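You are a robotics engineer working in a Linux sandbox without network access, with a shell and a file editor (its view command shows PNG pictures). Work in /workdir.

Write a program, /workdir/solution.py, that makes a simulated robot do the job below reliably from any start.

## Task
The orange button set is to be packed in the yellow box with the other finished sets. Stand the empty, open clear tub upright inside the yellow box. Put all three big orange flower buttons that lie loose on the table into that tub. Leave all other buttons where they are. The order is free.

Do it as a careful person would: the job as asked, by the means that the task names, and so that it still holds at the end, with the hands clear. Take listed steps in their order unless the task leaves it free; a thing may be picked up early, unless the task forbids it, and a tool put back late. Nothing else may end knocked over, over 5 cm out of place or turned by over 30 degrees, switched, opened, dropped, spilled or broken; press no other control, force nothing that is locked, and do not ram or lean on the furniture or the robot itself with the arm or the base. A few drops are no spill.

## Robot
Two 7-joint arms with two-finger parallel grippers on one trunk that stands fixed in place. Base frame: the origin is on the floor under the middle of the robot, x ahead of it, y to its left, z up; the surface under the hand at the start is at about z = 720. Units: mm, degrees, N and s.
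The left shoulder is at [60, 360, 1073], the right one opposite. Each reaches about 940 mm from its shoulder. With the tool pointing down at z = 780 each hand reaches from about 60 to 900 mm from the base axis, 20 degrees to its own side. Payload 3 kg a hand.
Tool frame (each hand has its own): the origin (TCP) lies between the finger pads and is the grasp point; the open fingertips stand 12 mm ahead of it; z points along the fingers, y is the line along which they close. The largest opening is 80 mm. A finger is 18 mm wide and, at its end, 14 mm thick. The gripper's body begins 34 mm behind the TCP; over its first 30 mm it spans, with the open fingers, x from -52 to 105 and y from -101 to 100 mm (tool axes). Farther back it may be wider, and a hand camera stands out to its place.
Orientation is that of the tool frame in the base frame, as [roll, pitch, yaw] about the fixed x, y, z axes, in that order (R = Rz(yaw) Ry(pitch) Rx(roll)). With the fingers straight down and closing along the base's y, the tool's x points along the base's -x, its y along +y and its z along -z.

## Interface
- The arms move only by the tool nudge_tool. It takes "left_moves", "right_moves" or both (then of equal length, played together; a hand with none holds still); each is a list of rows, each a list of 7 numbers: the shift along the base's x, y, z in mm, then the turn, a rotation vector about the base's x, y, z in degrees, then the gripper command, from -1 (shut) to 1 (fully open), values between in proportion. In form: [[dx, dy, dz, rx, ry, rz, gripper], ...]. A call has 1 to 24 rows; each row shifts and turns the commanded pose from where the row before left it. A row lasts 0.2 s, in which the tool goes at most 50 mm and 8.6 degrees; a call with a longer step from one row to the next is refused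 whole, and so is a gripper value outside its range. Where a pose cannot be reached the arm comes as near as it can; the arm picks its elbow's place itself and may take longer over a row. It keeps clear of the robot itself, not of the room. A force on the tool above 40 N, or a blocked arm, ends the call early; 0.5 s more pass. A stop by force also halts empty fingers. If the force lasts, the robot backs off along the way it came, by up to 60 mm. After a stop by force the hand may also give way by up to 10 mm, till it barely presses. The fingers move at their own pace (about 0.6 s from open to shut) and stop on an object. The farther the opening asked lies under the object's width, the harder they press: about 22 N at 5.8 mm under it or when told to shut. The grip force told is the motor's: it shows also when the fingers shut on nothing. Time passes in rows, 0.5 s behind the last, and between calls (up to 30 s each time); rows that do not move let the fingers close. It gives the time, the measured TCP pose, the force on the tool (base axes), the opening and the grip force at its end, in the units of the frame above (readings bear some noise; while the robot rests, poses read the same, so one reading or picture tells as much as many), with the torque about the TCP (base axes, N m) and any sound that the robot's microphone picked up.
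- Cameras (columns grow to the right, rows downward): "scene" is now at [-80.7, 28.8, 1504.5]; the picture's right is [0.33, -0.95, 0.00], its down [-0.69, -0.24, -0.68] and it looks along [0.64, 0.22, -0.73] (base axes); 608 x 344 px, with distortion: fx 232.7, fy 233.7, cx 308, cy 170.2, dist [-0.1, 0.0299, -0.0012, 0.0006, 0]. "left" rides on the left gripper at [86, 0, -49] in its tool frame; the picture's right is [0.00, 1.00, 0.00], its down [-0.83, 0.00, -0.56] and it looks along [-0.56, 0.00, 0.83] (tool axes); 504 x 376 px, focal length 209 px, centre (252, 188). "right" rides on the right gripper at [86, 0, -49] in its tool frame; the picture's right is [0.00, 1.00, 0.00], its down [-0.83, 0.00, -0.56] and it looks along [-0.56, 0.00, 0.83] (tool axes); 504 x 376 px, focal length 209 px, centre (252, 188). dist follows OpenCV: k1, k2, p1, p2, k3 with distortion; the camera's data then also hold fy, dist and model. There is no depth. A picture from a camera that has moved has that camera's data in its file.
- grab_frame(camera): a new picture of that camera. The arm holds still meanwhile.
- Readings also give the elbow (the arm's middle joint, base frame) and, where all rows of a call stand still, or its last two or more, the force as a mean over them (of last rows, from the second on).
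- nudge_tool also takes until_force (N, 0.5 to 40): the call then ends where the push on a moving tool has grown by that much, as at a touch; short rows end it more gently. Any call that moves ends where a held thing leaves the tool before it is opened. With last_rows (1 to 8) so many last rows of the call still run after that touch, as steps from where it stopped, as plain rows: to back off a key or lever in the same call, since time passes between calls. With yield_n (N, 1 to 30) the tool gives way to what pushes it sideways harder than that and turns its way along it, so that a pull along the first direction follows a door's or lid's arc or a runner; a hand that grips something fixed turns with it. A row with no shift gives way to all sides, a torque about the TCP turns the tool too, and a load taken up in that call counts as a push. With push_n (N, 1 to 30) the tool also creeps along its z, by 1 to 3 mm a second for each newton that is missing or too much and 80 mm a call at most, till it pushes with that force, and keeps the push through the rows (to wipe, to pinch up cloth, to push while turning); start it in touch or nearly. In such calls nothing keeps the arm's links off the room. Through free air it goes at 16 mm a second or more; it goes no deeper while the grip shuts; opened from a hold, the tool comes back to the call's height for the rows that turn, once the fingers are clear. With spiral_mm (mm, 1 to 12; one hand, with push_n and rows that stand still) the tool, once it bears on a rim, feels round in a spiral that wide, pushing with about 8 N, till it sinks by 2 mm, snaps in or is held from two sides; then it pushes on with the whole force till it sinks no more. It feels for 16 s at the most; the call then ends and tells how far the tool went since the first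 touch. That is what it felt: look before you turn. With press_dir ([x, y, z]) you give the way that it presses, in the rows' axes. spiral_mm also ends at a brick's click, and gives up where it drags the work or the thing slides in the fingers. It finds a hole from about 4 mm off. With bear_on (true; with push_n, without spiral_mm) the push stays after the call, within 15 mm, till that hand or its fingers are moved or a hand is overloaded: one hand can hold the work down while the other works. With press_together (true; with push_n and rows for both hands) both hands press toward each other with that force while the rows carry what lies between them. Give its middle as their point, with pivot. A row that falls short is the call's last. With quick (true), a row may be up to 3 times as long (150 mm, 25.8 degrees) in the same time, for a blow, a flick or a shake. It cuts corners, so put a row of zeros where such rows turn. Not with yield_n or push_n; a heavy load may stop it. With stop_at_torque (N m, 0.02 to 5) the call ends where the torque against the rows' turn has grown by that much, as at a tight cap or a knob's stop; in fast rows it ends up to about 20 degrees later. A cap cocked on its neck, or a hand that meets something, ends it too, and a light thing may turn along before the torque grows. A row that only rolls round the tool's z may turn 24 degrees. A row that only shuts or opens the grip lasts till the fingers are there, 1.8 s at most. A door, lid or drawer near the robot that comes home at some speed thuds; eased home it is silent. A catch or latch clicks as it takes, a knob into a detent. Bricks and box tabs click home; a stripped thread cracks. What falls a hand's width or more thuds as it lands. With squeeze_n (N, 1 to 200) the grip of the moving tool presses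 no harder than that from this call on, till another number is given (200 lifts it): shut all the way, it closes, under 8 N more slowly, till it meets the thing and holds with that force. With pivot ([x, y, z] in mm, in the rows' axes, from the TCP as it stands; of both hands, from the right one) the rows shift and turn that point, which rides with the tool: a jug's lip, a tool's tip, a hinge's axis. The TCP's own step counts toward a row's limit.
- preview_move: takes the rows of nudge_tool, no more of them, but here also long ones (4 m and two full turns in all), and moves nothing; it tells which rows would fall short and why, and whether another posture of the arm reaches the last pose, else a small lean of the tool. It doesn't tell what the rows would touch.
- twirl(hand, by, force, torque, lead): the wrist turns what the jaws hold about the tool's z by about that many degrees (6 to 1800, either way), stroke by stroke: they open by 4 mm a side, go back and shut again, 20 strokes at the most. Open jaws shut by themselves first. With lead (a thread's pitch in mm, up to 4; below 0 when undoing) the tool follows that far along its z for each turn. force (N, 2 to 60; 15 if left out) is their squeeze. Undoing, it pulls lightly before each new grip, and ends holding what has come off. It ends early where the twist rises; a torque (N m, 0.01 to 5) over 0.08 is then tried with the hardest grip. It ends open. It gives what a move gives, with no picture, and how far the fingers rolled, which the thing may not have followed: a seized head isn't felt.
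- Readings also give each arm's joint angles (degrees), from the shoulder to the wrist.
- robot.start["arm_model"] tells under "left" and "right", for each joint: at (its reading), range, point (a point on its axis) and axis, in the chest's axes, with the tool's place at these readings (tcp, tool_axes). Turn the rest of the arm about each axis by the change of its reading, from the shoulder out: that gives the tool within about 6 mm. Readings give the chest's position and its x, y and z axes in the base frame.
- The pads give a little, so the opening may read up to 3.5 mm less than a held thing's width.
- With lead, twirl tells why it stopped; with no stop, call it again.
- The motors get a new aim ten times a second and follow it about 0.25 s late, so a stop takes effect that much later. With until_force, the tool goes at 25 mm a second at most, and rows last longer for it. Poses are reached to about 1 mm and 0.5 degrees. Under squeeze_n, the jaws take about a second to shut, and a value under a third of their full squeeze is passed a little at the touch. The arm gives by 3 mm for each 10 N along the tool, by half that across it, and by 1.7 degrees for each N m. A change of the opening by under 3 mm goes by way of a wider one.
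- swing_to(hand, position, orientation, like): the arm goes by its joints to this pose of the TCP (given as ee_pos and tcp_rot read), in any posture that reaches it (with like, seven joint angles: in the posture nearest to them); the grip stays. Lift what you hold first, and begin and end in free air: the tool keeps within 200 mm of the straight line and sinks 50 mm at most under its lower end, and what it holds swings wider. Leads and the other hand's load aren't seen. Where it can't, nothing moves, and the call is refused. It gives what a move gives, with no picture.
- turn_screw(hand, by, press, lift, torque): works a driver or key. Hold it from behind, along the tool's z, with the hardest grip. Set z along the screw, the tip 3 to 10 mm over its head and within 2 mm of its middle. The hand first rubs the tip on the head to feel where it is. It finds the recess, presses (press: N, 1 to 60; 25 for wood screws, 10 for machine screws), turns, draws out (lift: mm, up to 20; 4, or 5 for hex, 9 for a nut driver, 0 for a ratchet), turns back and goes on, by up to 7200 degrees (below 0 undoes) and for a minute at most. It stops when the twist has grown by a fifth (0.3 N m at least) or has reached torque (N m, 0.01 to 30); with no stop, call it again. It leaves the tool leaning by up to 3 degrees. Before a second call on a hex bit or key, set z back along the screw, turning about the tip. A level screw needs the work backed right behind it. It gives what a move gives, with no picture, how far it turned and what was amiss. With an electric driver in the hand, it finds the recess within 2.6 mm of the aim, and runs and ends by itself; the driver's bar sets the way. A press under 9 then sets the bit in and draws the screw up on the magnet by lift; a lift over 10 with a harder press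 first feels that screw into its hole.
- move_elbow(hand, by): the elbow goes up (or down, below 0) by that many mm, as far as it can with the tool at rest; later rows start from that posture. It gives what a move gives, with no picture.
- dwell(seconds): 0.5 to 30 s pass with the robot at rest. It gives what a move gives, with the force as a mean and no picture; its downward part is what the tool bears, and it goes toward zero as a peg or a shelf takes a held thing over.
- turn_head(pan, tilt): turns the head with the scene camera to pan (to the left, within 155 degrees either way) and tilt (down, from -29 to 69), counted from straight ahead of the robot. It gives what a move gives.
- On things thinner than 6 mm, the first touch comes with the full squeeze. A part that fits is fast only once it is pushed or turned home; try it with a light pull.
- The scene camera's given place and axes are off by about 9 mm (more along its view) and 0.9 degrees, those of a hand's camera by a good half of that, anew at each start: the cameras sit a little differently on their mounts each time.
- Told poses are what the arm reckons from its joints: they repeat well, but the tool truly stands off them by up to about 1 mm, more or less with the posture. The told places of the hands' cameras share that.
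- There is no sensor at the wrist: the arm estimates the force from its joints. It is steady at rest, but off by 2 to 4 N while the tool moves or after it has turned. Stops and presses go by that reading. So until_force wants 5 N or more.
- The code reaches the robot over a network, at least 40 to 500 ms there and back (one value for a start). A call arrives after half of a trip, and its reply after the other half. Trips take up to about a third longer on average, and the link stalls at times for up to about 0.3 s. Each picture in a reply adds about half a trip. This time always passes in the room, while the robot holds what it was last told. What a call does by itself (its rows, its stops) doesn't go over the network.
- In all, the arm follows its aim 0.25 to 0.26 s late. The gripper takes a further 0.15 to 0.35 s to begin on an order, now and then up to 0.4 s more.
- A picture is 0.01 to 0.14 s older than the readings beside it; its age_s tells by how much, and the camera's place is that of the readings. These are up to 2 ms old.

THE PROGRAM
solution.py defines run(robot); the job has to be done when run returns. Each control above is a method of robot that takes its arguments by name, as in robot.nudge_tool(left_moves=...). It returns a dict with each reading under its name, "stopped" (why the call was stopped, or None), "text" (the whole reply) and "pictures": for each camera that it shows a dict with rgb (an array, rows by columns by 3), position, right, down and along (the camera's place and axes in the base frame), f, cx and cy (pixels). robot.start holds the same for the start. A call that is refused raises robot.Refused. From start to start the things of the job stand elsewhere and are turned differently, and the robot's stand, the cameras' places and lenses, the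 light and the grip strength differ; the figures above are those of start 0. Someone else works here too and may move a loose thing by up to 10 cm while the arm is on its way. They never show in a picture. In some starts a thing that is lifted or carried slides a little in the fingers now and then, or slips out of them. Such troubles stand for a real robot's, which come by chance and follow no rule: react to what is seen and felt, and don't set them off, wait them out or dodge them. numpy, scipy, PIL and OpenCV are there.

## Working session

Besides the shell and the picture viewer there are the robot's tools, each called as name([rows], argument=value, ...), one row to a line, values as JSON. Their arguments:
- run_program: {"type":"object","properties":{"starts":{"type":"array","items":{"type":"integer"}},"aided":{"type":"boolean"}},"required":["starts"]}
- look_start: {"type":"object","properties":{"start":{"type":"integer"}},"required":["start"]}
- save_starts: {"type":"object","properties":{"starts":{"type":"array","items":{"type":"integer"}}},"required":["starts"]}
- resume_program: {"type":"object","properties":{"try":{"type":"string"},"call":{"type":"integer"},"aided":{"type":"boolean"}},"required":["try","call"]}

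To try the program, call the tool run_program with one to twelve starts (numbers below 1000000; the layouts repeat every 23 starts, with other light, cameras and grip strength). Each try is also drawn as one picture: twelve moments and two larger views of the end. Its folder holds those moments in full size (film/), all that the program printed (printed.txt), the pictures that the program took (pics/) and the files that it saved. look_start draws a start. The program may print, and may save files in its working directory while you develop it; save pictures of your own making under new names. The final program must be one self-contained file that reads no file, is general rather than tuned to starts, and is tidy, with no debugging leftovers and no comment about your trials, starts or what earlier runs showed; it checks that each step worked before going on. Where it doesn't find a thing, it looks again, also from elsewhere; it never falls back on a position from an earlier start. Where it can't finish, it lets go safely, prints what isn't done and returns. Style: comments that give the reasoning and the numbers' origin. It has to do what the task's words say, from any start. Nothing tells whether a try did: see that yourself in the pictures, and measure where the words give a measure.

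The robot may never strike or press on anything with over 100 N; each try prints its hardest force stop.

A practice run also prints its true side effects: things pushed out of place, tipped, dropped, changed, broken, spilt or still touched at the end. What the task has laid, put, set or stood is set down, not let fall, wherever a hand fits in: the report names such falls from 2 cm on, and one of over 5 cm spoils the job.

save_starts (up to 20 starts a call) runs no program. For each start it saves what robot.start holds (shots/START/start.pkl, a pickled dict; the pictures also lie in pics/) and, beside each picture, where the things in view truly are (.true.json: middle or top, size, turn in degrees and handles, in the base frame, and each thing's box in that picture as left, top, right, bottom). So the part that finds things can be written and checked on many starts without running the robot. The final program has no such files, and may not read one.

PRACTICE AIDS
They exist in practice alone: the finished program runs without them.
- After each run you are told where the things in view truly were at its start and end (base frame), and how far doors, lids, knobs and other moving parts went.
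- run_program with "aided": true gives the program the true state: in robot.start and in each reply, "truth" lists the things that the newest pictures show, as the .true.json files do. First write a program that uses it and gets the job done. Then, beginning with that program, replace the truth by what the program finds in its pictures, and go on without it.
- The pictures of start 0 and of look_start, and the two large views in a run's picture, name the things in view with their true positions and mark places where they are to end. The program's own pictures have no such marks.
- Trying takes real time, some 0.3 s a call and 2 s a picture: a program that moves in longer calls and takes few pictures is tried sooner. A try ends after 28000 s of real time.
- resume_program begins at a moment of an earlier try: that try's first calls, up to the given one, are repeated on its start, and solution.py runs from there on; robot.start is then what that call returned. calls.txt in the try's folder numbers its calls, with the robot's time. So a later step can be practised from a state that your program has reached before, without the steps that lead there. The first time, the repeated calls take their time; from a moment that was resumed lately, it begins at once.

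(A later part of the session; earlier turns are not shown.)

```bash
cd /workdir; cat src/0_head.py src/1_vision.py src/3_outline.py
```

```text
"""Pack the three big orange flower buttons into the clear tub and stand the tub in the yellow box.

The buttons go in first, while the tub stands on the table: the box is 82 mm deep and too narrow
for the hand, and the fingers reach only 46 mm beyond the hand's body. Everything is found with the
hand cameras and looked at again just before it is touched, since things may be moved meanwhile.
After any trouble the hands are freed, the table is surveyed anew and the work goes on from there.
Lengths are in mm and angles in degrees, in the base frame unless said otherwise.
"""
import functools
import itertools
from collections import namedtuple

import cv2
import numpy as np
from scipy.optimize import least_squares
from scipy.spatial.transform import Rotation

# The robot, from its data sheet.
STRAIGHT_DOWN = np.diag([-1.0, 1.0, -1.0])
CAMERA_PLACE = np.array([86.0, 0.0, -49.0])
CAMERA_AXES = np.array([[0.0, 1.0, 0.0], [-0.828, 0.0, -0.561], [-0.561, 0.0, 0.828]]).T
CAMERA_SLANT = 34.0                                        # between the camera's view and the fingers
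MOUNT_SPREAD = np.array([4.0, 4.0, 8.0, 0.7, 0.7, 0.7])    # how far a hand camera may sit off
SHOULDER = np.array([60.0, 360.0, 1073.0])
FINGERTIP = 12.0                                           # ahead of the TCP
FULLY_OPEN = 80.0
# The wrist lies about 230 behind the TCP. It gets 790 from the shoulder, and the elbow is folded
# shut once it is within 300 of the shoulder's upright; the last joint turns 164 either way. The
# limits here keep a reserve for small corrections.
WRIST_BEHIND, MOST_STRETCH, LEAST_RADIUS, MOST_TWIST = 230.0, 780.0, 335.0, 145.0

# The workplace.
TABLE = 720.0
WORK_LOW, WORK_HIGH = np.array([120.0, -640.0]), np.array([900.0, 400.0])   # what the arms can reach
BUTTONS = 3
BUTTON_Z = TABLE + 2.0        # what a camera sees of a button 3 thick
BUTTON_AREA = 215.0           # a big flower from above, 18 to 19 over its petals
ORANGE_HUE = (0.15, 0.65)     # (green - blue) / (red - blue): pink is below 0, the box's yellow near 0.8
LOOSE_CROWD = 0.2
PILE = TABLE + 17.0           # the bags of finished sets in the box, with a tub's weight on them

# Rings are length, width, corner radius and height over the foot. The clear tubs show their rims,
# the empty one also the ring it stands on, as faint grey lines; the box's rim is the border of its
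# yellow. `faintest` is the least edge that counts, as a share of white per pixel.
Shape = namedtuple("Shape", "rings yellow faintest")
TUB = Shape([(110.0, 80.0, 15.0, 40.0), (88.0, 58.0, 9.5, 1.0)], False, 0.006)
STOCK = Shape([(146.0, 94.0, 15.0, 48.0)], False, 0.006)      # the tub of mixed buttons
BOX = Shape([(222.0, 134.0, 25.0, 81.0)], True, 0.02)
# Places on the tub's floor (along, across): over a button's width apart, with room for the fingers.
SLOTS = np.array([[-8.0, -15.0, 0.0], [-8.0, 15.0, 0.0], [9.0, 0.0, 0.0]])
CLEAR_MATCH = 0.62            # a whole outline scores 0.7 to 0.95, two or three chance lines up to 0.55
PAIR_MATCH = 0.55             # in two views from different places, chance lines seldom agree
FAINT_MATCH = 0.42            # enough to confirm a known pose, where chance scores about 0.25


# ---------------------------------------------------------------- geometry

def unit(deg):
    """Level unit vector at this heading."""
    return np.array([np.cos(np.radians(deg)), np.sin(np.radians(deg)), 0.0])


def fold(deg, period=360.0):
    """The angle brought into -period/2 .. period/2."""
    return (deg + period / 2) % period - period / 2


@functools.lru_cache(maxsize=None)
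def rounded_rect(length, width, radius, z, spacing=4.0):
    """Points and tangents round a level rounded rectangle whose length lies along x."""
    a, b = length / 2 - radius, width / 2 - radius
    corners = [(a, b), (-a, b), (-a, -b), (a, -b)]
    points, tangents = [], []
    for k, (cx, cy) in enumerate(corners):
        n = max(2, round(np.pi / 2 * radius / spacing))
        for t in 90 * k + 90 * (np.arange(n) + 0.5) / n:
            points.append([cx, cy, z] + radius * unit(t))
            tangents.append(unit(t + 90))
        side = np.array([*np.subtract(corners[(k + 1) % 4], (cx, cy)), 0.0])
        n = max(1, round(np.linalg.norm(side) / spacing))
        for s in (np.arange(n) + 0.5) / n:
            points.append([cx, cy, z] + radius * unit(90 * k + 90) + s * side)
            tangents.append(unit(90 * k + 180))
    return np.array(points), np.array(tangents)


def outside_by(points, pose, shape, ring=0):
    """Level distance of points from a ring (the rim) of the shape at pose; below 0 inside it."""
    length, width, radius, _ = shape.rings[ring]
    d = np.asarray(points)[..., :2] - pose[:2]
    u = np.abs(d @ unit(pose[3])[:2]) - (length / 2 - radius)
    v = np.abs(d @ unit(pose[3] + 90)[:2]) - (width / 2 - radius)
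    return np.hypot(np.maximum(u, 0), np.maximum(v, 0)) + np.minimum(np.maximum(u, v), 0) - radius


def thing_axes(poses):
    """Axes of a tub or box. Its pose: foot's middle x, y, z, heading of its length, pitch, roll."""
    return Rotation.from_euler("ZYX", np.asarray(poses)[..., 3:6], degrees=True).as_matrix()


def tilt_of(pose):
    return float(np.degrees(np.arccos(min(1.0, thing_axes(pose)[2, 2]))))


def frame(place, axes):
    return np.block([[axes, np.reshape(place, (3, 1))], [np.zeros(3), 1.0]])


def thing_frame(pose):
    return frame(pose[:3], thing_axes(pose))


def tool_frame(pose):
    """A tool's pose: the TCP's x, y, z, then the heading ahead of its camera, pitch and roll.

    With no pitch and roll the fingers point straight down; pitch lifts the camera's side.
    """
    turn = Rotation.from_euler("ZYX", [-pose[3], pose[4], pose[5]], degrees=True).as_matrix()
    return frame(pose[:3], STRAIGHT_DOWN @ turn)


def carried(matrix, points):
    """Points given in a frame, in the base frame."""
    return np.asarray(points, float) @ matrix[:3, :3].T + matrix[:3, 3]


def raised(pose, height):
    return pose + np.array([0, 0, height, 0, 0, 0])


def block(*ranges):
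    """Points at most 8 apart that fill a block with these x, y and z ranges."""
    axes = [np.linspace(low, high, 1 + int(np.ceil((high - low) / 8))) for low, high in ranges]
    return np.array(list(itertools.product(*axes)))


# ---------------------------------------------------------------- pictures

def blur(image, sigma):
    return cv2.GaussianBlur(image, (0, 0), sigma)


def edge_field(image, sigma, faintest):
    """Edge direction as a doubled-angle vector of length 0 (nothing) to 1 (a clear edge).

    The clear tub shows as faint light or dark lines, so neither an edge's sign nor its strength
    counts, once it stands out from the grain (three times the median) and from `faintest`.
    """
    image = np.atleast_3d(blur(image, 0.7))
    gy, gx = np.gradient(image, axis=(0, 1))
    xx, yy, xy = (blur((a * b).mean(2), sigma) for a, b in ((gx, gx), (gy, gy), (gx, gy)))
    floor = max(3 * np.median(xx + yy), faintest ** 2)
    return np.dstack([xx - yy, 2 * xy]) / (xx + yy + floor)[..., None]


class View:
    """One picture of a hand camera. `mount` is that camera's shared correction (mm, degrees)."""

    def __init__(self, picture, mount, opening):
        self.mount = mount
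        self.told_place = np.array(picture["position"], float)
        self.told_axes = np.array([picture["right"], picture["down"], picture["along"]], float).T
        self.f, self.centre = picture["f"], np.array([picture["cx"], picture["cy"]], float)
        rgb = np.asarray(picture["rgb"], np.float32)
        self.free = self._free_of_fingers(rgb.shape[:2], opening)
        # Table and floor are grey, so the brighter, nearly colourless pixels give the white point.
        pixels = rgb[self.free][::7]
        level = pixels.mean(1)
        grey = (np.ptp(pixels, axis=1) < 0.28 * level) & (level > np.percentile(level, 35))
        self.rgb = rgb / np.median(pixels[grey] if grey.sum() > 200 else pixels, axis=0).clip(10)
        r, g, b = cv2.split(self.rgb)
        self.yellow = (np.minimum(r, g) - b) / (np.maximum(r, g) + 0.1)
        self._fields = {}
        self.spots = find_spots(self, BUTTON_Z)

    def _free_of_fingers(self, shape, opening):
        """Pixels that are sure not to show the hand itself, with 5 mm to spare for the mount."""
        own = np.zeros(shape, np.uint8)
        for side in (-1, 1):
            corners = [[x, side * (opening / 2 + y), z] for x in (-13, 13)
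                       for y, z in ((-5, 16), (18, 16), (-5, -40), (36, -40))]
            q = (np.array(corners) - CAMERA_PLACE) @ CAMERA_AXES
            uv = self.centre + self.f * q[:, :2] / q[:, 2:]
            cv2.fillConvexPoly(own, cv2.convexHull(uv.astype(np.int32)), 1)
        own[-30:] = 1
        return own == 0

    def camera(self):
        turn = cv2.Rodrigues(np.radians(self.mount[3:]))[0]
        return self.told_place + self.told_axes @ self.mount[:3], self.told_axes @ turn

    def project(self, points):
        """Pixels of base-frame points; those behind the camera land far outside the picture."""
        place, axes = self.camera()
        q = (np.asarray(points, float) - place) @ axes
        return self.centre + self.f * q[..., :2] / np.maximum(q[..., 2:], 1.0)

    def on_plane(self, pixels, z):
        place, axes = self.camera()
        q = (np.asarray(pixels, float) - self.centre) / self.f
        rays = q @ axes[:, :2].T + axes[:, 2]
        return place + rays * (z - place[2]) / np.minimum(rays[..., 2:], -1e-3)

    def placed_spots(self):
        return [(spot, self.on_plane(spot.pixel, BUTTON_Z)) for spot in self.spots]

    def sample(self, image, pixels):
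        """The image at these pixels (rows x columns x 2); 0 outside the picture."""
        return cv2.remap(image, pixels.astype(np.float32), None, cv2.INTER_LINEAR)

    def sees(self, points):
        pixels = self.project(points)
        inside = self.sample(self.free.astype(np.float32), pixels.reshape(-1, *pixels.shape[-2:]))
        return inside.reshape(pixels.shape[:-1]) > 0.99

    def behind(self, points, pose, shape):
        """Whether the line of sight to the points passes through the tub or box at pose."""
        pixels = self.project(points)
        heights = pose[2] + np.linspace(0, shape.rings[0][3], 3)
        return np.any([outside_by(self.on_plane(pixels, z), pose, shape) < 3 for z in heights], axis=0)

    def edges(self, shape, points, tangents, reach):
        """How well edges in the picture run along these tangents, -1 to 1; 0 where unseen.

        reach, in mm at the points, is how far off an edge may lie and still count.
        """
        distance = np.median(np.linalg.norm(points.reshape(-1, 3)[::11] - self.told_place, axis=1))
        sigma = max(0.7, 2 ** (round(2 * np.log2(reach * self.f / distance)) / 2))
        if (shape.yellow, sigma) not in self._fields:
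            field = edge_field(self.yellow if shape.yellow else self.rgb, sigma, shape.faintest)
            self._fields[shape.yellow, sigma] = (field * self.free[..., None]).astype(np.float32)
        pixels = self.project(points)
        field = self.sample(self._fields[shape.yellow, sigma], pixels)
        dx, dy = np.moveaxis(self.project(points + tangents) - pixels, -1, 0)
        return (field[..., 0] * (dy * dy - dx * dx) - 2 * field[..., 1] * dx * dy) / (dx * dx + dy * dy + 1e-9)


def plane_grid(low, high, step, z):
    """Points of a level plane: rows run along x, columns along y."""
    x, y = np.meshgrid(np.arange(low[0], high[0], step), np.arange(low[1], high[1], step), indexing="ij")
    return np.dstack([x, y, np.full_like(x, z, dtype=float)])


# ---------------------------------------------------------------- buttons

Spot = namedtuple("Spot", "pixel size orange crowd")


def find_spots(view, z):
    """Button-sized coloured spots, placed on the plane z.

    size is the diameter of a disc of the same area. crowd is the share of coloured or dark pixels
    13 to 28 mm from the middle: small for a loose button, large in a heap or in the yellow box.
    """
    r, g, b = cv2.split(view.rgb)
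    redness = (r - np.minimum(g, b)) / (r + 0.15)
    seeds = (redness > 0.3) & (r - g > 0.3 * (r - b)) & (r > 0.3)
    seeds = cv2.morphologyEx(seeds.astype(np.uint8), cv2.MORPH_CLOSE, np.ones((3, 3), np.uint8))
    count, labels, stats, middles = cv2.connectedComponentsWithStats(seeds)
    spots = []
    for k in range(1, count):
        place = view.on_plane(middles[k], z)
        if stats[k, 4] < 5 or not (WORK_LOW < place[:2]).all() or not (place[:2] < WORK_HIGH).all():
            continue
        # Seen from above at 0.5 mm a cell, the spot keeps its true shape and size.
        grid = plane_grid(place - 30, place + 30, 0.5, z)
        pixels = view.project(grid)
        radius = np.linalg.norm(grid - place, axis=2)
        free = view.sample(view.free.astype(np.float32), pixels) > 0.99
        if not free[radius < 11].all():
            continue
        patch = view.sample(view.rgb, pixels)
        red = patch[..., 0] - patch[..., 1:].min(2)
        # Half the peak is where a blurred edge truly lies; the hull fills in the glints.
        core = (red > 0.5 * np.percentile(red[radius < 6], 80)) & (radius < 13)
        if core.sum() < 20:
            continue
        hull = cv2.moments(cv2.convexHull(np.argwhere(core).astype(np.int32)))
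        if hull["m00"] < 20:
            continue
        middle = grid[0, 0] + 0.5 * np.array([hull["m10"], hull["m01"], 0.0]) / hull["m00"]
        mean = patch[core].mean(0)
        hue = (mean[1] - mean[2]) / max(mean[0] - mean[2], 1e-3)
        ring = patch[(radius > 13) & (radius < 28) & free]
        colour = np.ptp(ring, axis=1) / (ring.max(1) + 0.15)
        crowd = float(np.mean((colour > 0.22) | (ring.max(1) < 0.4))) if len(ring) else 1.0
        # A button's saturation is about 0.75, that of a blot on printed cloth under 0.5. Through the
        # tub's wall a button pales as much, but then it has bare table round it.
        vivid = np.percentile((red / (patch[..., 0] + 0.15))[radius < 8], 90) > 0.55
        orange = ORANGE_HUE[0] < hue < ORANGE_HUE[1] and (vivid or crowd < 0.05)
        spots.append(Spot(view.project(middle), np.sqrt(hull["m00"] / np.pi), orange, crowd))
    return spots


# ---------------------------------------------------------------- tub and box

Fit = namedtuple("Fit", "pose score")


def outline(shape, poses):
    """Points and tangents of the shape's rings at each of the poses."""
    points, tangents = map(np.vstack, zip(*(rounded_rect(*ring) for ring in shape.rings)))
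    poses = np.atleast_2d(poses)
    axes = thing_axes(poses).transpose(0, 2, 1)
    return poses[:, None, :3] + points @ axes, tangents @ axes


def refine(shape, views, pose, free=(0, 1, 3), reaches=(4.0, 2.0, 1.0)):
    """Climb from pose to the best match, changing only the pose's free entries.

    The score is the mean edge match of the outline's visible part; it is 0 unless the views
    together show at least half of one outline.
    """
    pose = np.array(pose, float)
    # One degree moves the tub's ends by about one millimetre, so the steps are alike in both.
    moves = np.zeros((3 ** len(free), 6))
    moves[:, list(free)] = list(itertools.product((0, -1, 1), repeat=len(free)))
    moves = moves[np.count_nonzero(moves, axis=1) <= 3]
    for reach in reaches:
        for step in (reach / 2, reach / 5):
            for _ in range(12):
                points, tangents = outline(shape, pose + step * moves)
                seen = [view.sees(points[0]) for view in views]
                if np.sum(seen) < points.shape[1] / 2:
                    return Fit(pose, 0.0)
                scores = sum(view.edges(shape, points, tangents, reach) @ part
                             for view, part in zip(views, seen) if part.any()) / np.sum(seen)
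                best = int(np.argmax(scores))
                if best == 0:
                    break
                pose = pose + step * moves[best]
    return Fit(pose, float(scores[best]))


def search(shape, views, z, low, high, count=6, step=3.0):
    """The best matches of the shape, standing level with its foot at z, between low and high.

    The edges of all views are laid onto each ring's plane, where trying every place at one
    heading is a single correlation.
    """
    margin = shape.rings[0][0] / 2 + 15
    half = int(margin / step)
    layers = []
    for ring in shape.rings:
        grid = plane_grid(np.subtract(low, margin), np.add(high, margin), step, z + ring[3])
        # The matches along 0 and 45 degrees are the two parts of the doubled-angle vector.
        parts = [sum(view.edges(shape, grid, unit(t), step) for view in views) for t in (0, 45)]
        seen = sum(view.sees(grid) for view in views)
        layers.append((rounded_rect(*ring), (np.dstack(parts) / np.maximum(seen, 1)[..., None]).astype(np.float32)))
    headings = np.arange(0.0, 180.0, 6.0)
    scores = np.zeros((len(headings), *grid.shape[:2]), np.float32)
    for score, heading in zip(scores, headings):
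        axes = thing_axes([0, 0, 0, heading, 0, 0])
        for (points, tangents), layer in layers:
            i, j = np.round((points @ axes.T)[:, :2] / step).astype(int).T + half
            angle = 2 * np.arctan2(*(tangents @ axes.T)[:, 1::-1].T)
            for part, weights in enumerate((np.cos(angle), np.sin(angle))):
                kernel = np.zeros((2 * half + 1, 2 * half + 1), np.float32)
                np.add.at(kernel, (i, j), weights)
                score += cv2.filter2D(layer[..., part], -1, kernel, borderType=cv2.BORDER_CONSTANT)
    scores, grid = scores[:, half:-half, half:-half], grid[half:-half, half:-half]
    best, fits = scores.max(0), []
    for _ in range(count):
        i, j = np.unravel_index(np.argmax(best), best.shape)
        fits.append(refine(shape, views, [*grid[i, j, :2], z, headings[np.argmax(scores[:, i, j])], 0, 0]))
        best[np.linalg.norm(grid - grid[i, j], axis=2) < 20] = -np.inf
    return sorted(fits, key=lambda fit: -fit.score)


def find_stock(views, box):
    """The tub of mixed buttons: the rim round the most speckled patch outside the box, or None."""
    grid = plane_grid(WORK_LOW, WORK_HIGH, 2.0, TABLE + 8)
    speckle = np.zeros(grid.shape[:2])
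    for view in views:
        patch = view.sample(view.rgb, view.project(grid))
        # A heap varies by over a tenth of white from button to button nearly everywhere, while
        # a cloth's edge or a few loose buttons do so on a small share of the same area.
        varied = blur(np.abs(patch - blur(patch, 2.5)).max(2), 1.5) > 0.1
        speckle = np.maximum(speckle, blur(1.0 * (varied & view.sees(grid) & ~view.behind(grid, box, BOX)), 12))
    middle = grid[np.unravel_index(np.argmax(speckle), speckle.shape)][:2]
    if speckle.max() < 0.55:
        return None
    return search(STOCK, views, TABLE, middle - 40, middle + 40, count=2)[0].pose


def orange_on_floor(view, tub, margin=4.0):
    """Points of the tub's floor and a margin (its own frame, 0.5 apart), and which a button covers."""
    grid = plane_grid((-60, -45), (60, 45), 0.5, 4.0)
    r, g, b = cv2.split(view.sample(view.rgb, view.project(carried(thing_frame(tub), grid))))
    floor = outside_by(grid, np.zeros(6), TUB, ring=1) < margin
    hue = (g - b) / np.maximum(r - b, 1e-3)
    red = (r - b) * (floor & (ORANGE_HUE[0] < hue) & (hue < ORANGE_HUE[1]))
    # What shines through the floor from the box is under half as saturated as a button (0.75).
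    orange = ((red > 0.5 * np.percentile(red[floor], 99)) & (red > 0.35 * (r + 0.15))).astype(np.uint8)
    # Closing gaps of 5 mm fills in the glints and the thread holes.
    return grid, cv2.morphologyEx(orange, cv2.MORPH_CLOSE, cv2.getStructuringElement(cv2.MORPH_ELLIPSE, (11, 11)))


def count_buttons(views, tub, before):
    """How many big flowers are in the tub. It goes by area, as they may touch each other.

    One that leans on the wall shows only a part of its area, and so may one on the table just
    outside. Such parts count, from 0.15 up, only as far as they keep the count as it was before.
    """
    def areas(view, margin):
        covered = orange_on_floor(view, tub, margin)[1]
        contours = cv2.findContours(covered, cv2.RETR_EXTERNAL, cv2.CHAIN_APPROX_SIMPLE)[0]
        return np.array([0.25 * cv2.contourArea(contour) / BUTTON_AREA for contour in contours])

    flat = np.round(areas(views[0], 4.0)).sum()
    with_leaning = max(np.ceil(areas(view, 15.0) - 0.15).sum() for view in views)
    return int(max(flat, min(before, with_leaning)))


def free_slot(view, tub):
    """The slot, in the tub's frame, where one more button would cover least of the others."""
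    grid, orange = orange_on_floor(view, tub)
    # The tub looks the same both ways round, so the slots count both ways too. Under 5 square mm
    # (20 cells) is noise, and then their order decides.
    return min([*SLOTS[:2], *-SLOTS[:2], SLOTS[2], -SLOTS[2]],
               key=lambda slot: max(20, orange[np.linalg.norm((grid - slot)[..., :2], axis=2) < 11].sum()))


def high_side(views, box):
    """Towards which long wall the bags in the box are piled higher: 1 for the left one, else -1.

    The bags overlap like shingles and stand highest to the left of the line from the pink set at
    one end of the pile to the green set at the other.
    """
    inside = plane_grid((-80, -40), (80, 40), 2.0, PILE - TABLE - 5)
    slope = 0.0
    for view in views:
        points = carried(thing_frame(box), inside)
        r, g, _ = cv2.split(view.sample(view.rgb, view.project(points)))
        greenness = (g - r) / (g + r + 0.1)
        slope += np.sum((greenness - np.median(greenness)) * inside[..., 0] * view.sees(points))
    return 1.0 if slope > 0 else -1.0


def clutter(views, place, radius):
    """Table points round place, and how much each differs from the bare table (0 to 1).

    Of the views that show most of that patch, the nearest is taken.
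    """
    grid = plane_grid(place[:2] - radius, place[:2] + radius, 1.5, BUTTON_Z)
    view = max(views, key=lambda v: v.sees(grid).mean() - np.linalg.norm(v.told_place - place) / 2000)
    patch, seen = view.sample(view.rgb, view.project(grid)), view.sees(grid)
    if not seen.any():
        return grid, np.ones(seen.shape)
    odd = np.abs(patch - np.median(patch[seen], axis=0)).max(2)
    return grid, np.where(seen, np.clip((odd - 0.02) / 0.25, 0, 1), 0.1)
```

```bash
cd /workdir; cat src/2_calib.py src/4_hand.py
```

```text
def calibrate(views, mounts):
    """Correct the hand cameras' mounts, in place, till all views agree on where the buttons lie.

    Spots are paired by nearness, with a gate that narrows as the mounts improve; the robust loss
    drops wrong pairs and buttons that were moved meanwhile. Returns the mismatch left, in mm.
    """
    hands = list(mounts)
    spots = [[s for s in view.spots if s.crowd < LOOSE_CROWD and s.size > 8] for view in views]
    pixels = np.array([s.pixel for row in spots for s in row]).reshape(-1, 2)
    orange = np.array([s.orange for row in spots for s in row])
    owner = np.array([k for k, row in enumerate(spots) for _ in row])

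    def places(values):
        for hand, value in zip(hands, values.reshape(-1, 6)):
            mounts[hand][:] = value
        return np.vstack([v.on_plane(pixels[owner == k], BUTTON_Z)[:, :2] for k, v in enumerate(views)])

    def residuals(values, a, b):
        found = places(values)
        return np.r_[(found[a] - found[b]).ravel(), values / np.tile(MOUNT_SPREAD, len(hands))]

    values, mismatch = np.concatenate([mounts[hand] for hand in hands]), np.inf
    for gate in (30.0, 12.0, 5.0):
        found = places(values)
        apart = np.linalg.norm(found[:, None] - found[None], axis=2)
        apart[(orange[:, None] != orange[None]) | (owner[:, None] == owner[None])] = np.inf
        pairs = [(a, b) for a, b in np.argwhere(apart < gate) if a < b
                 and apart[a, b] == apart[a, owner == owner[b]].min() == apart[owner == owner[a], b].min()]
        if len(pairs) < 4:
            break
        a, b = np.transpose(pairs)
        values = least_squares(residuals, values, args=(a, b), loss="cauchy", f_scale=gate / 4).x
        found = places(values)
        mismatch = float(np.median(np.linalg.norm(found[a] - found[b], axis=1)))
    return mismatch


# ---------------------------------------------------------------- arms

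class Trouble(Exception):
    """A step did not work out."""


# The gripper's body in the tool frame: its face and sides over the 30 mm that the data sheet
# gives, and a ring 8 mm wider for what lies behind, up to the height of the box's rim.
BODY = np.vstack([block((-52, 105), (-101, 101), (-34, -34))]
                 + [block((x, x), (-101 - w, 101 + w), (z, z)) for z, w in ((-50, 0), (-64, 0), (-85, 8))
                    for x in (-52 - w, 105 + w)]
                 + [block((-52 - w, 105 + w), (y, y), (z, z)) for z, w in ((-50, 0), (-64, 0), (-85, 8))
                    for y in (-101 - w, 101 + w)])


def fingers(opening):
    """The fingers in the tool frame: 18 wide, 14 thick at their ends and spreading behind them."""
    half = opening / 2 + 14
    return np.vstack([block((-9, 9), (-half, half), (FINGERTIP, FINGERTIP)),
                      block((-9, 9), (-half - 12, half + 12), (-20, -20))])


def rim_height(pose, shape):
    length, width, _, height = shape.rings[0]
    return pose[2] + height + np.abs(np.sin(np.radians(pose[4:]))) @ [length / 2, width / 2]


def clearance(points, solids):
    """The least room between points and the table or the solids, given as (pose, shape)."""
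    return min([points[:, 2].min() - TABLE]
               + [np.maximum(outside_by(points, *solid), points[:, 2] - rim_height(*solid)).min()
                  for solid in solids])


def meets_wall(points, solids):
    """Whether any point is at a solid's wall, which stands from its rim to 9 inside it, or within 2."""
    return any(((np.abs(outside_by(points, *solid) + 4.5) < 6.5) & (points[:, 2] < rim_height(*solid) + 2)).any()
               for solid in solids)


class Hand:
    """One arm with its gripper and camera. Poses are those of tool_frame."""

    def __init__(self, robot, side):
        self.robot, self.side = robot, side
        self.sign = 1 if side == "left" else -1
        self.shoulder = SHOULDER * [1, self.sign, 1]
        # High and far to its own side, a resting hand leaves the whole table to the other.
        self.rest = np.array([460.0, 480.0 * self.sign, 1000.0, 0.0, 0.0, 0.0])
        self.mount = np.zeros(6)
        self.opening = FULLY_OPEN
        self.load = None    # points of the held thing, in the tool frame
        self._read(robot.start)

    def _read(self, reply):
        axes = Rotation.from_euler("xyz", reply[self.side + "_tcp_rot"], degrees=True).as_matrix()
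        self.pose = self.pose_of(frame(reply[self.side + "_ee_pos"], axes))
        self.width, self.joints = reply[self.side + "_gripper_width"], reply[self.side + "_joint angles"]

    def _order(self, control, **arguments):
        """Call a control that moves this arm. Returns why it stopped, or an empty string."""
        try:
            reply = control(**arguments)
        except self.robot.Refused as refusal:
            raise Trouble(f"a move of the {self.side} hand was refused: {refusal}") from refusal
        self._read(reply)
        return reply["stopped"] or ""

    def resting(self):
        return np.linalg.norm(self.pose[:3] - self.rest[:3]) < 20

    def radius(self, place):
        return np.linalg.norm(place[:2] - self.shoulder[:2])

    def bearing(self, place):
        return np.degrees(np.arctan2(place[1] - self.shoulder[1], place[0] - self.shoulder[0]))

    def twist(self, pose):
        """The last joint's angle from the middle of its range, which lies 45 inward of the bearing."""
        return pose[3] - self.bearing(pose) + 45 * self.sign

    def stretch(self, pose):
        return np.linalg.norm(carried(tool_frame(pose), [0, 0, -WRIST_BEHIND]) - self.shoulder)

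    def suits(self, pose, slack=0.0):
        """Whether the arm reaches the pose; slack spends some of the limits' reserve."""
        wrist = carried(tool_frame(pose), [0, 0, -WRIST_BEHIND])
        return max(abs(self.twist(pose)) - MOST_TWIST, self.stretch(pose) - MOST_STRETCH,
                   LEAST_RADIUS - self.radius(wrist)) < slack

    def pose_of(self, matrix):
        """The pose of a tool frame, with its heading wound so that the last joint can follow."""
        yaw, pitch, roll = Rotation.from_matrix(STRAIGHT_DOWN @ matrix[:3, :3]).as_euler("ZYX", degrees=True)
        pose = np.array([*matrix[:3, 3], -yaw, pitch, roll])
        pose[3] += fold(self.twist(pose)) - self.twist(pose)
        return pose

    def camera_pose(self, place, yaw, pitch):
        matrix = tool_frame([0, 0, 0, yaw, pitch, 0])
        matrix[:3, 3] = place - carried(matrix, CAMERA_PLACE)
        return self.pose_of(matrix)

    def view_pose(self, target, height, yaw, pitch):
        """A pose that has target in the picture's upper middle, clear of the fingers.

        Less pitch draws the arm in, so it is given up where the arm would not reach; too near the
        shoulder, the camera moves out a little.
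        """
        for pitch in np.arange(pitch, -21, -5.0):
            behind = height * np.tan(np.radians(CAMERA_SLANT - pitch - 8))
            pose = self.camera_pose([*target[:2], TABLE + height] - behind * unit(yaw), yaw, pitch)
            if self.stretch(pose) < MOST_STRETCH - 15:
                break
        wrist = carried(tool_frame(pose), [0, 0, -WRIST_BEHIND])
        pose[:3] += max(0.0, LEAST_RADIUS + 10 - self.radius(wrist)) * unit(self.bearing(wrist))
        return pose

    def _rows(self, path, stride):
        """Rows from the measured pose through the path, with the pose that each should end at."""
        poses = [self.pose]
        for goal in path:
            change = goal - poses[-1]
            count = max(1, np.linalg.norm(change[:3]) / stride, np.abs(change[3:]).sum() / 8.5)
            poses.extend(np.linspace(poses[-1], goal, int(np.ceil(count)) + 1)[1:])
        rows = []
        for a, b in zip(poses, poses[1:]):
            rotation = Rotation.from_matrix(tool_frame(b)[:3, :3] @ tool_frame(a)[:3, :3].T)
            row = [*(b - a)[:3], *rotation.as_rotvec(degrees=True), 2 * self.opening / FULLY_OPEN - 1]
            rows.append([float(value) for value in row])
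        return rows, poses[1:]

    def move(self, *path, stride=49.0, **options):
        """Go through the poses in straight lines. Returns whether a touch (until_force) ended it."""
        rows, poses = self._rows(path, stride)
        for first in range(0, len(rows), 24):
            stopped = self._order(self.robot.nudge_tool, **{self.side + "_moves": rows[first:first + 24]}, **options)
            # The thinnest load, the tub's wall, holds the fingers 2 apart.
            if self.load is not None and (self.width < 1.0 or "left the tool" in stopped):
                self.load = None
                raise Trouble(f"the {self.side} hand lost what it held")
            if "left the tool" in stopped:
                # The robot may tell of a loss one call after the fingers showed it.
                return self.move(*poses[first:], stride=stride, **options)
            if stopped and "until_force" in options:
                return True
            if stopped or np.linalg.norm(self.pose[:3] - poses[first:first + 24][-1][:3]) > 6:
                raise Trouble(f"the {self.side} hand did not get there: {stopped or 'out of reach'}")
        return False

    def _arc(self, goal, stride):
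        """Poses a row apart to goal, on a curve round the shoulder that neither folds nor winds the arm."""
        a, b = (np.r_[self.radius(pose), self.bearing(pose), pose[2:]] for pose in (self.pose, goal))
        length = np.linalg.norm((b - a)[:3] * [1, np.radians(max(a[0], b[0])), 1])
        way = np.linspace(a, b, 2 + int(max(length / stride, np.abs(b - a)[3:].sum() / 8.2)))
        way[:, :2] = [self.shoulder[:2] + radius * unit(bearing)[:2] for radius, bearing in way[:, :2]]
        return way

    def travel(self, goal, solids):
        """Go to goal, or to above it: the way is lifted where the hand or its load nears a solid."""
        way = self._arc(goal, 47.0 if self.load is None else 32.0)
        own = np.vstack([BODY, fingers(self.opening)] + ([] if self.load is None else [self.load]))
        least = way[:, 2].copy()
        for k, pose in enumerate(way):
            points = carried(tool_frame(pose), own)
            for solid in solids:
                # 35 covers what the hand sweeps between two rows.
                near = outside_by(points, *solid) < 35
                if near.any():
                    least[k] = max(least[k], pose[2] + rim_height(*solid) + 7 - points[near, 2].min())
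        # Rise a row early and sink a row late, and don't dip between two solids.
        lifted = np.where(least > way[:, 2], least, 0.0)
        least = np.max([least, np.r_[lifted[1:], 0], np.r_[0, lifted[:-1]]], axis=0)
        way[:, 2] = np.minimum(np.maximum.accumulate(least), np.maximum.accumulate(least[::-1])[::-1])
        way = [*way[int(way[0, 2] < self.pose[2] + 1):], raised(way[-1], max(goal[2], lifted[-1]) - way[-1, 2])]
        self.move(*way)

    def retire(self, solids):
        """Go to the rest, and there swing the arm back into its plain posture if it has left it."""
        try:
            self.travel(self.rest, solids)
        except Trouble:
            # A swing may dip by 50, so it needs free air under the hand.
            if self.pose[2] < TABLE + 100:
                raise
        if not self.resting() or max(abs(self.joints[2]), abs(self.joints[4])) > 40:
            turn = self.sign * self.bearing(self.rest)
            self._order(self.robot.swing_to, hand=self.side, position=self.rest[:3].tolist(),
                        orientation=[180, 0, 180], like=[-turn, -20.0, 0.0, 150.0, 0.0, 50.0, -turn])

    def feel_to(self, goal, slow):
        """Go straight to goal or to a touch, the last `slow` mm at 5 mm/s so that a touch is gentle.

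        The force reading is off by up to 4 N in motion, hence 7 N. Returns how far short it ended.
        """
        length = np.linalg.norm(goal[:3] - self.pose[:3])
        near = goal + (self.pose - goal) * min(1.0, slow / max(length, 1e-6))
        self.move(*np.linspace(near, goal, int(slow) + 1), stride=5.0, until_force=7.0)
        return np.linalg.norm(goal[:3] - self.pose[:3])

    def grip(self, opening, **options):
        """Set the fingers with the arm at rest; the second row lets them settle."""
        self.opening, self.load = opening, None
        row = [0.0] * 6 + [2 * opening / FULLY_OPEN - 1]
        self._order(self.robot.nudge_tool, **{self.side + "_moves": [row, row]}, **options)

    def look(self):
        picture = self.robot.grab_frame(camera=self.side)["pictures"][self.side]
        return View(picture, self.mount, self.width)
```

```bash
cd /workdir; sed -n 1,330p src/5_job.py
```

```text
# ---------------------------------------------------------------- the job

# Survey poses: hand, camera's place, heading, pitch. The first set covers the work area from above
# with overlap; the second is for what the first has missed, and looks from other sides.
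SURVEY = [("left", (370, 130, 1120), 0, 24), ("left", (570, 140, 1060), 0, 15),
          ("right", (370, -240, 1120), 0, 24), ("right", (570, -270, 1060), 0, 15)]
SECOND_SURVEY = [("right", (330, -400, 1020), 60, 20), ("right", (520, -130, 1020), 50, 15),
                 ("right", (640, -400, 1040), -20, 10), ("left", (330, 200, 1020), -70, 20),
                 ("left", (470, 0, 1020), -10, 10), ("left", (640, 280, 1040), -70, 10)]

BUTTON_OPENING = 36.0     # 9 to spare on either side, yet narrow enough to pass between neighbours
WALL_OPENING = 26.0       # 12 to spare on either side of the tub's wall
WALL_INSET, WALL_SLANT = 3.0, 9.0    # the wall stands this far inside the rim's edge, and leans outward
# Centred, the tub would rock on the pile's ridge; 13 towards the high side it straddles the ridge
# and still keeps 7 from the box's wall.
PILE_SHIFT = 13.0
MOST_TROUBLES = 14        # four things to carry, each with a few tries
UPRIGHT = 8.0             # as level as a tub can be relied on to stand on bags of buttons

Pick = namedtuple("Pick", "cost hand pose")


def tub_grip(wall, flip, depth, lean):
    """The tool's frame in the tub's, pinching the middle of a wall in line with its slant.

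    Held so, the tub hangs level. wall is the heading that the wall faces, flip (1 or -1) the way
    round of the hand, depth how far the TCP is under the rim, and lean a turn in the wall's plane.
    """
    length, width, _, height = TUB.rings[0]
    out, up = unit(wall), np.array([0.0, 0.0, 1.0])
    sin, cos = np.sin(np.radians(WALL_SLANT)), np.cos(np.radians(WALL_SLANT))
    y, z = flip * (cos * out - sin * up), -sin * out - cos * up
    place = ((width if wall % 180 else length) / 2 - WALL_INSET) * out + height * up + depth * z
    axes = np.array([np.cross(y, z), y, z]).T
    return frame(place, axes @ Rotation.from_euler("y", lean, degrees=True).as_matrix())


def backed_off(pose, distance):
    return np.r_[carried(tool_frame(pose), [0, 0, -distance]), pose[3:]]


def has_moved(before, after, by):
    return np.linalg.norm(after[:2] - before[:2]) > by or abs(fold(after[3] - before[3], 180)) > by


class Job:
    def __init__(self, robot):
        self.hands = {side: Hand(robot, side) for side in ("left", "right")}
        self.box = self.stock = self.tub = None
        self.mismatch = np.inf  # how far the calibrated cameras disagree on a button's place
        self.views = []         # the latest survey
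        self.loose = []         # places of the big orange buttons on the table
        self.packed = 0         # buttons last counted in the tub
        self.slot = SLOTS[0]    # where in the tub the next one goes
        self.misses = []        # poses of the grasps that failed
        self.grip = None        # the tool's frame in the tub's, while a hand holds the tub
        self.uphill = None      # level direction to the high side of the pile in the box
        self.set_down = False   # whether the tub was last set down in the box, rather than dropped
        self.placings = self.shifts = 0

    # ------------------------------------------------------------ moving about

    def solids(self, tub=True):
        things = [(self.box, BOX), (self.stock, STOCK), (self.tub if tub and self.grip is None else None, TUB)]
        return [thing for thing in things if thing[0] is not None]

    def missed(self, pose):
        """How often a grasp like this one has failed."""
        return sum(np.linalg.norm(miss[:2] - pose[:2]) < 15 and abs(fold(miss[3] - pose[3], 180)) < 30
                   for miss in self.misses)

    def in_box(self, pose):
        return outside_by(pose, self.box, BOX) < -25 and pose[2] < PILE + 35

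    def at_box(self, pose):
        """Whether a tub at pose is in the box or on its rim; beside it, its middle is 30 away."""
        return outside_by(pose, self.box, BOX) < 20

    def go(self, hand, goal):
        """Travel with one hand, after sending the other to its rest."""
        for other in self.hands.values():
            if other is not hand and not other.resting():
                other.retire(self.solids())
        hand.travel(goal, self.solids())

    def look_from(self, hand, pose):
        """A picture from there. Wide open, empty fingers hide least."""
        if hand.load is None:
            hand.opening = FULLY_OPEN
        self.go(hand, pose)
        return hand.look()

    def hands_for(self, place):
        """The hands, best first. They work at ease 400 to 560 from the shoulder; a change costs time."""
        return sorted(self.hands.values(), key=lambda hand: max(
            0, 3 * (hand.radius(place) - 560), 400 - hand.radius(place)) + 100 * hand.resting())

    # ------------------------------------------------------------ finding things

    def take_views(self, poses):
        return [self.look_from(self.hands[side], self.hands[side].camera_pose(np.array(place, float), yaw, pitch))
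                for side, place, yaw, pitch in poses]

    def calibrate_cameras(self):
        """Add two close views per hand of one loose button, 80 degrees apart, and fit the mounts.

        The close views tell a camera's shift from its turn, which the survey alone cannot.
        """
        for hand in self.hands.values():
            hand.mount[:] = 0.0
        marks = [place for view in self.views for spot, place in view.placed_spots()
                 if spot.crowd < LOOSE_CROWD / 2 and 10 < spot.size < 20
                 and np.linalg.norm(place - view.told_place) < 520]
        views = list(self.views)
        for hand in (self.hands["right"], self.hands["left"]):
            tried = []
            for mark in sorted(marks, key=lambda place: abs(hand.radius(place) - 500)):
                if len(tried) == 3 or any(np.linalg.norm(mark - other) < 25 for other in tried):
                    continue
                tried.append(mark)
                pair = [self.look_from(hand, hand.view_pose(mark, 210, hand.bearing(mark) + turn, pitch))
                        for turn, pitch in ((-40, 0), (40, 30))]
                views += pair
                if all(any(np.linalg.norm(place - mark) < 30 for _, place in view.placed_spots()) for view in pair):
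                    break
        self.mismatch = calibrate(views, {side: hand.mount for side, hand in self.hands.items()})
        # Half of the 9 that the fingers have to spare round a button.
        if self.mismatch > 4.5:
            raise Trouble("the cameras could not be brought to agree")

    def loose_in(self, view):
        """Big orange buttons in the view that lie on the table, not in a tub or the box."""
        return [place for spot, place in view.placed_spots()
                if spot.orange and 12 < spot.size < 21 and spot.crowd < 0.55
                and not any(view.behind(place, *solid) for solid in self.solids(tub=False))
                and (self.tub is None or outside_by(place, self.tub, TUB, ring=1) > 0)]

    def table_fits(self, views, low, high):
        """Matches of the tub standing on the table between low and high, best first."""
        return [fit for fit in search(TUB, views, TABLE, low, high)
                if all(outside_by(fit.pose, *solid) > 20 for solid in self.solids(tub=False))]

    def box_fits(self, views):
        """Matches of the tub, which may lean there, on the pile or, after a slip, on the box's rim."""
        levels = ((PILE, 70), (rim_height(self.box, BOX), 130))
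        fits = [refine(TUB, views, fit.pose, range(6), (3.0, 1.5, 1.0)) for z, reach in levels
                for fit in search(TUB, views, z, self.box[:2] - reach, self.box[:2] + reach, count=3)]
        return [fit for fit in fits if outside_by(fit.pose, self.box, BOX) < 20]

    def see_tub(self, views, place):
        """Take the tub's pose from close views, if they show it within 130 of the pose `place`."""
        fits = self.table_fits(views, place[:2] - 130, place[:2] + 130)
        if self.at_box(place):
            fits += self.box_fits(views)
        if not fits:
            return False
        pose, score = max(fits, key=lambda fit: fit.score)
        known = self.tub is not None and not has_moved(self.tub, pose, 4)
        if score < (FAINT_MATCH if known else PAIR_MATCH if len(views) > 1 else CLEAR_MATCH):
            return False
        # The tub looks the same both ways round; keep to the way that slots and grips were chosen for.
        if abs(fold(pose[3] - place[3])) > 90:
            pose = np.r_[pose[:3], pose[3] + 180, -pose[4:]]
        self.tub = pose
        return True

    def see_box(self, views):
        fit = search(BOX, views, TABLE, self.box[:2] - 130, self.box[:2] + 130, count=2)[0]
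        if fit.score > CLEAR_MATCH:
            self.box = fit.pose
        return fit.score > CLEAR_MATCH

    def box_is_there(self, view):
        """Whether a view past the held tub, which hides too much for measuring, fits the box's pose.

        About half of the rim shows as a yellow border; chance matches reach 0.35.
        """
        here = refine(BOX, [view], self.box)
        best = search(BOX, [view], TABLE, self.box[:2] - 130, self.box[:2] + 130, count=2)[0]
        return not has_moved(self.box, here.pose, 8) and here.score > max(0.36, best.score - 0.1)

    def tub_views(self, place):
        """Views from above. Only two tell a leaning tub's lean, or a tub from the floor's tiles."""
        if self.at_box(place):
            hand, yaw = self.hands["left"], fold(self.box[3], 180) - 90
            targets = [self.box[:3] + 15 * unit(yaw) + shift * unit(yaw + 90) for shift in (-45, 45)]
            return [self.look_from(hand, hand.view_pose(target, 245, yaw, 25)) for target in targets]
        stances = [(0, 20)] + [(35, 5)] * (self.tub is None)
        for hand in self.hands_for(place):
            poses = [hand.view_pose(place, 210 + turn, hand.bearing(place) + turn, pitch) for turn, pitch in stances]
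            if all(hand.suits(pose) for pose in poses):
                return [self.look_from(hand, pose) for pose in poses]
        return []

    def inspect_tub(self, place):
        """Look into the tub, for its pose and its buttons. Returns whether it is at or near place."""
        for _ in range(3):
            views = self.tub_views(place)
            if views and self.at_box(place):
                self.see_box(views)
            if not views or not self.see_tub(views, place):
                return False
            if np.linalg.norm(self.tub[:2] - place[:2]) < 40 or self.at_box(self.tub):
                break
            place = self.tub
        self.packed, self.slot = count_buttons(views, self.tub, self.packed), free_slot(views[0], self.tub)
        if self.in_box(self.tub) and abs(self.tub[5]) > UPRIGHT:
            # A tub that leans to one side shows better than the colours where the pile is high.
            self.uphill = -thing_axes(self.tub)[:, 2]
        return True

    def survey(self, thorough):
        """Find the box, the two tubs and the loose buttons anew."""
        self.views = self.take_views(SURVEY + SECOND_SURVEY * thorough)
        if self.mismatch > 2.0:
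            self.calibrate_cameras()
        box = search(BOX, self.views, TABLE, WORK_LOW, WORK_HIGH, count=3)[0]
        if box.score < CLEAR_MATCH:
            raise Trouble("the yellow box was not found")
        self.box, self.tub = box.pose, None
        self.stock = find_stock(self.views, self.box)
        if self.uphill is None:
            self.uphill = high_side(self.views, self.box) * unit(self.box[3] + 90)
        # From afar a table's corner can pass for the tub, so each match has to hold from close by.
        # The box is looked into after the clear matches and before the doubtful ones.
        fits = self.table_fits(self.views, WORK_LOW, WORK_HIGH) + [Fit(self.box, CLEAR_MATCH)]
        checked = []
        for pose, _ in sorted(fits, key=lambda fit: -fit.score):
            if all(np.linalg.norm(pose[:2] - other[:2]) > 50 for other in checked):
                checked.append(pose)
                self.tub = None
                if self.inspect_tub(pose):
                    break
        else:
            self.tub = None
            raise Trouble("the clear tub was not found standing")
        self.loose = []
        sightings = [(np.linalg.norm(place - view.told_place), place)
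                     for view in self.views for place in self.loose_in(view)]
        for _, place in sorted(sightings, key=lambda sighting: sighting[0]):
            if all(np.linalg.norm(place - other) > 12 for other in self.loose):
                self.loose.append(place)

    def bare_place(self):
        """The barest patch of the table that both hands reach, away from where the tub was."""
        def untidiness(place):
            grid, odd = clutter(self.views, place, 75)
            crowded = any(outside_by(place, *solid) < 170 for solid in self.solids(tub=False))
            return odd.mean() + crowded + (self.tub is not None and outside_by(place, self.tub, TUB) < 30)
        return min(plane_grid((380, -140), (520, 80), 40.0, TABLE).reshape(-1, 3), key=untidiness)

    # ------------------------------------------------------------ buttons

    def release_pose(self, hand, slack=0.0):
        """Where the hand lets go of a button in the tub, and how far that is above the floor.

        The fingers part along the tub's length, and their tips stay a button's thickness above the
        floor (2 thick) so as not to press on those already there. Only the box can keep them higher.
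        """
        place = carried(thing_frame(self.tub), self.slot + [0, 0, 2 + 3.5 + FINGERTIP])
        options = []
        for turn in (-90, 90):
            pose = hand.pose_of(tool_frame([*place, self.tub[3] + turn, 0, 0]))
            for extra in range(0, 45, 2):
                if clearance(carried(tool_frame(raised(pose, extra)), BODY), self.solids()) > 2:
                    if hand.suits(raised(pose, extra), slack):
                        options.append((raised(pose, extra), extra))
                    break
        return min(options, key=lambda o: 20 * o[1] + abs(hand.twist(o[0])), default=(None, None))

    def plan_pick(self, button, views, hands):
        """The hand and pose to pick the button with, or None.

        Of the poses that keep the hand off the tubs and the box, the best has the barest table under
        its fingers, leans least and leaves the least turning on the way to the tub.
        """
        grid, odd = clutter(views, button, 45)
        odd[np.linalg.norm(grid - button, axis=2) < 13] = 0
        options = []
        for hand in hands:
            release, extra = self.release_pose(hand)
            if release is None or (extra > 10 and not self.in_box(self.tub)):
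                continue
            for lean, yaw in itertools.product((0, 4, -4, 8, -8, 14, -14, -20), range(0, 360, 10)):
                # Leaning, the fingertips are lowest at one edge, which then has to meet the button.
                matrix = tool_frame([0, 0, 0, yaw, lean, 0])
                low = carried(matrix, [-9.0 * np.sign(lean), 0, FINGERTIP])[2]
                aim = carried(matrix, [np.clip(-0.5 * lean, -5, 5), 0, FINGERTIP])
                matrix[:3, 3] = [*(button - aim)[:2], TABLE - low]
                pose, tips = hand.pose_of(matrix), carried(matrix, fingers(BUTTON_OPENING))
                if (not hand.suits(pose) or clearance(carried(matrix, BODY), self.solids()) < 4
                        or any(outside_by(tips, *solid).min() < 3 for solid in self.solids())):
                    continue
                under = (np.abs((grid - pose[:3]) @ unit(yaw)) < 12) & (np.abs((grid - button) @ unit(yaw + 90)) < 35)
                cost = (6000 * np.mean(odd[under] ** 2) + 8 * abs(lean) + 300 * self.missed(pose) + 40 * hand.resting()
                        + 0.3 * abs(pose[3] - release[3]) + 0.3 * abs(hand.twist(pose))
                        + 0.2 * (hand.stretch(pose) + hand.stretch(release)))
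                options.append(Pick(cost, hand, pose))
        return min(options, key=lambda option: option.cost, default=None)

    def pick_button(self, button, hand, pose):
        """Aim anew from right above the button, feel for the table, and grip it."""
        for _ in range(4):
            hand.opening = BUTTON_OPENING
            self.go(hand, raised(pose, 60))
            view = hand.look()
            seen = min(self.loose_in(view), key=lambda place: np.linalg.norm(place - button), default=None)
            if seen is None or np.linalg.norm(seen - button) > 130:
                raise Trouble("a button is no longer where it was seen")
            shift, button = seen - button, seen
            if np.linalg.norm(shift) < 6:
                break
            plan = self.plan_pick(button, [view], [hand])
            if plan is None:
                raise Trouble("a button was moved out of this hand's way")
            pose = plan.pose
        else:
            raise Trouble("a button could not be aimed at")
        pose[:2] += shift[:2]
        self.loose = [place for place in self.loose if np.linalg.norm(place - button) > 12]
        # The button is 3 thick, so the tips have to be at the table itself, yet free to slide on it.
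        # A touch 2.4 too high is a finger on another button, unless it comes again from another side.
        allowed = 2.4 + 3 * any(np.linalg.norm(miss[:2] - pose[:2]) < 15 for miss in self.misses)
        self.misses.append(pose)
        hand.move(raised(pose, 25))
        hand.feel_to(raised(pose, -3), 8)
        if hand.pose[2] - pose[2] > allowed:
            raise Trouble("the fingers met something above the table")
```

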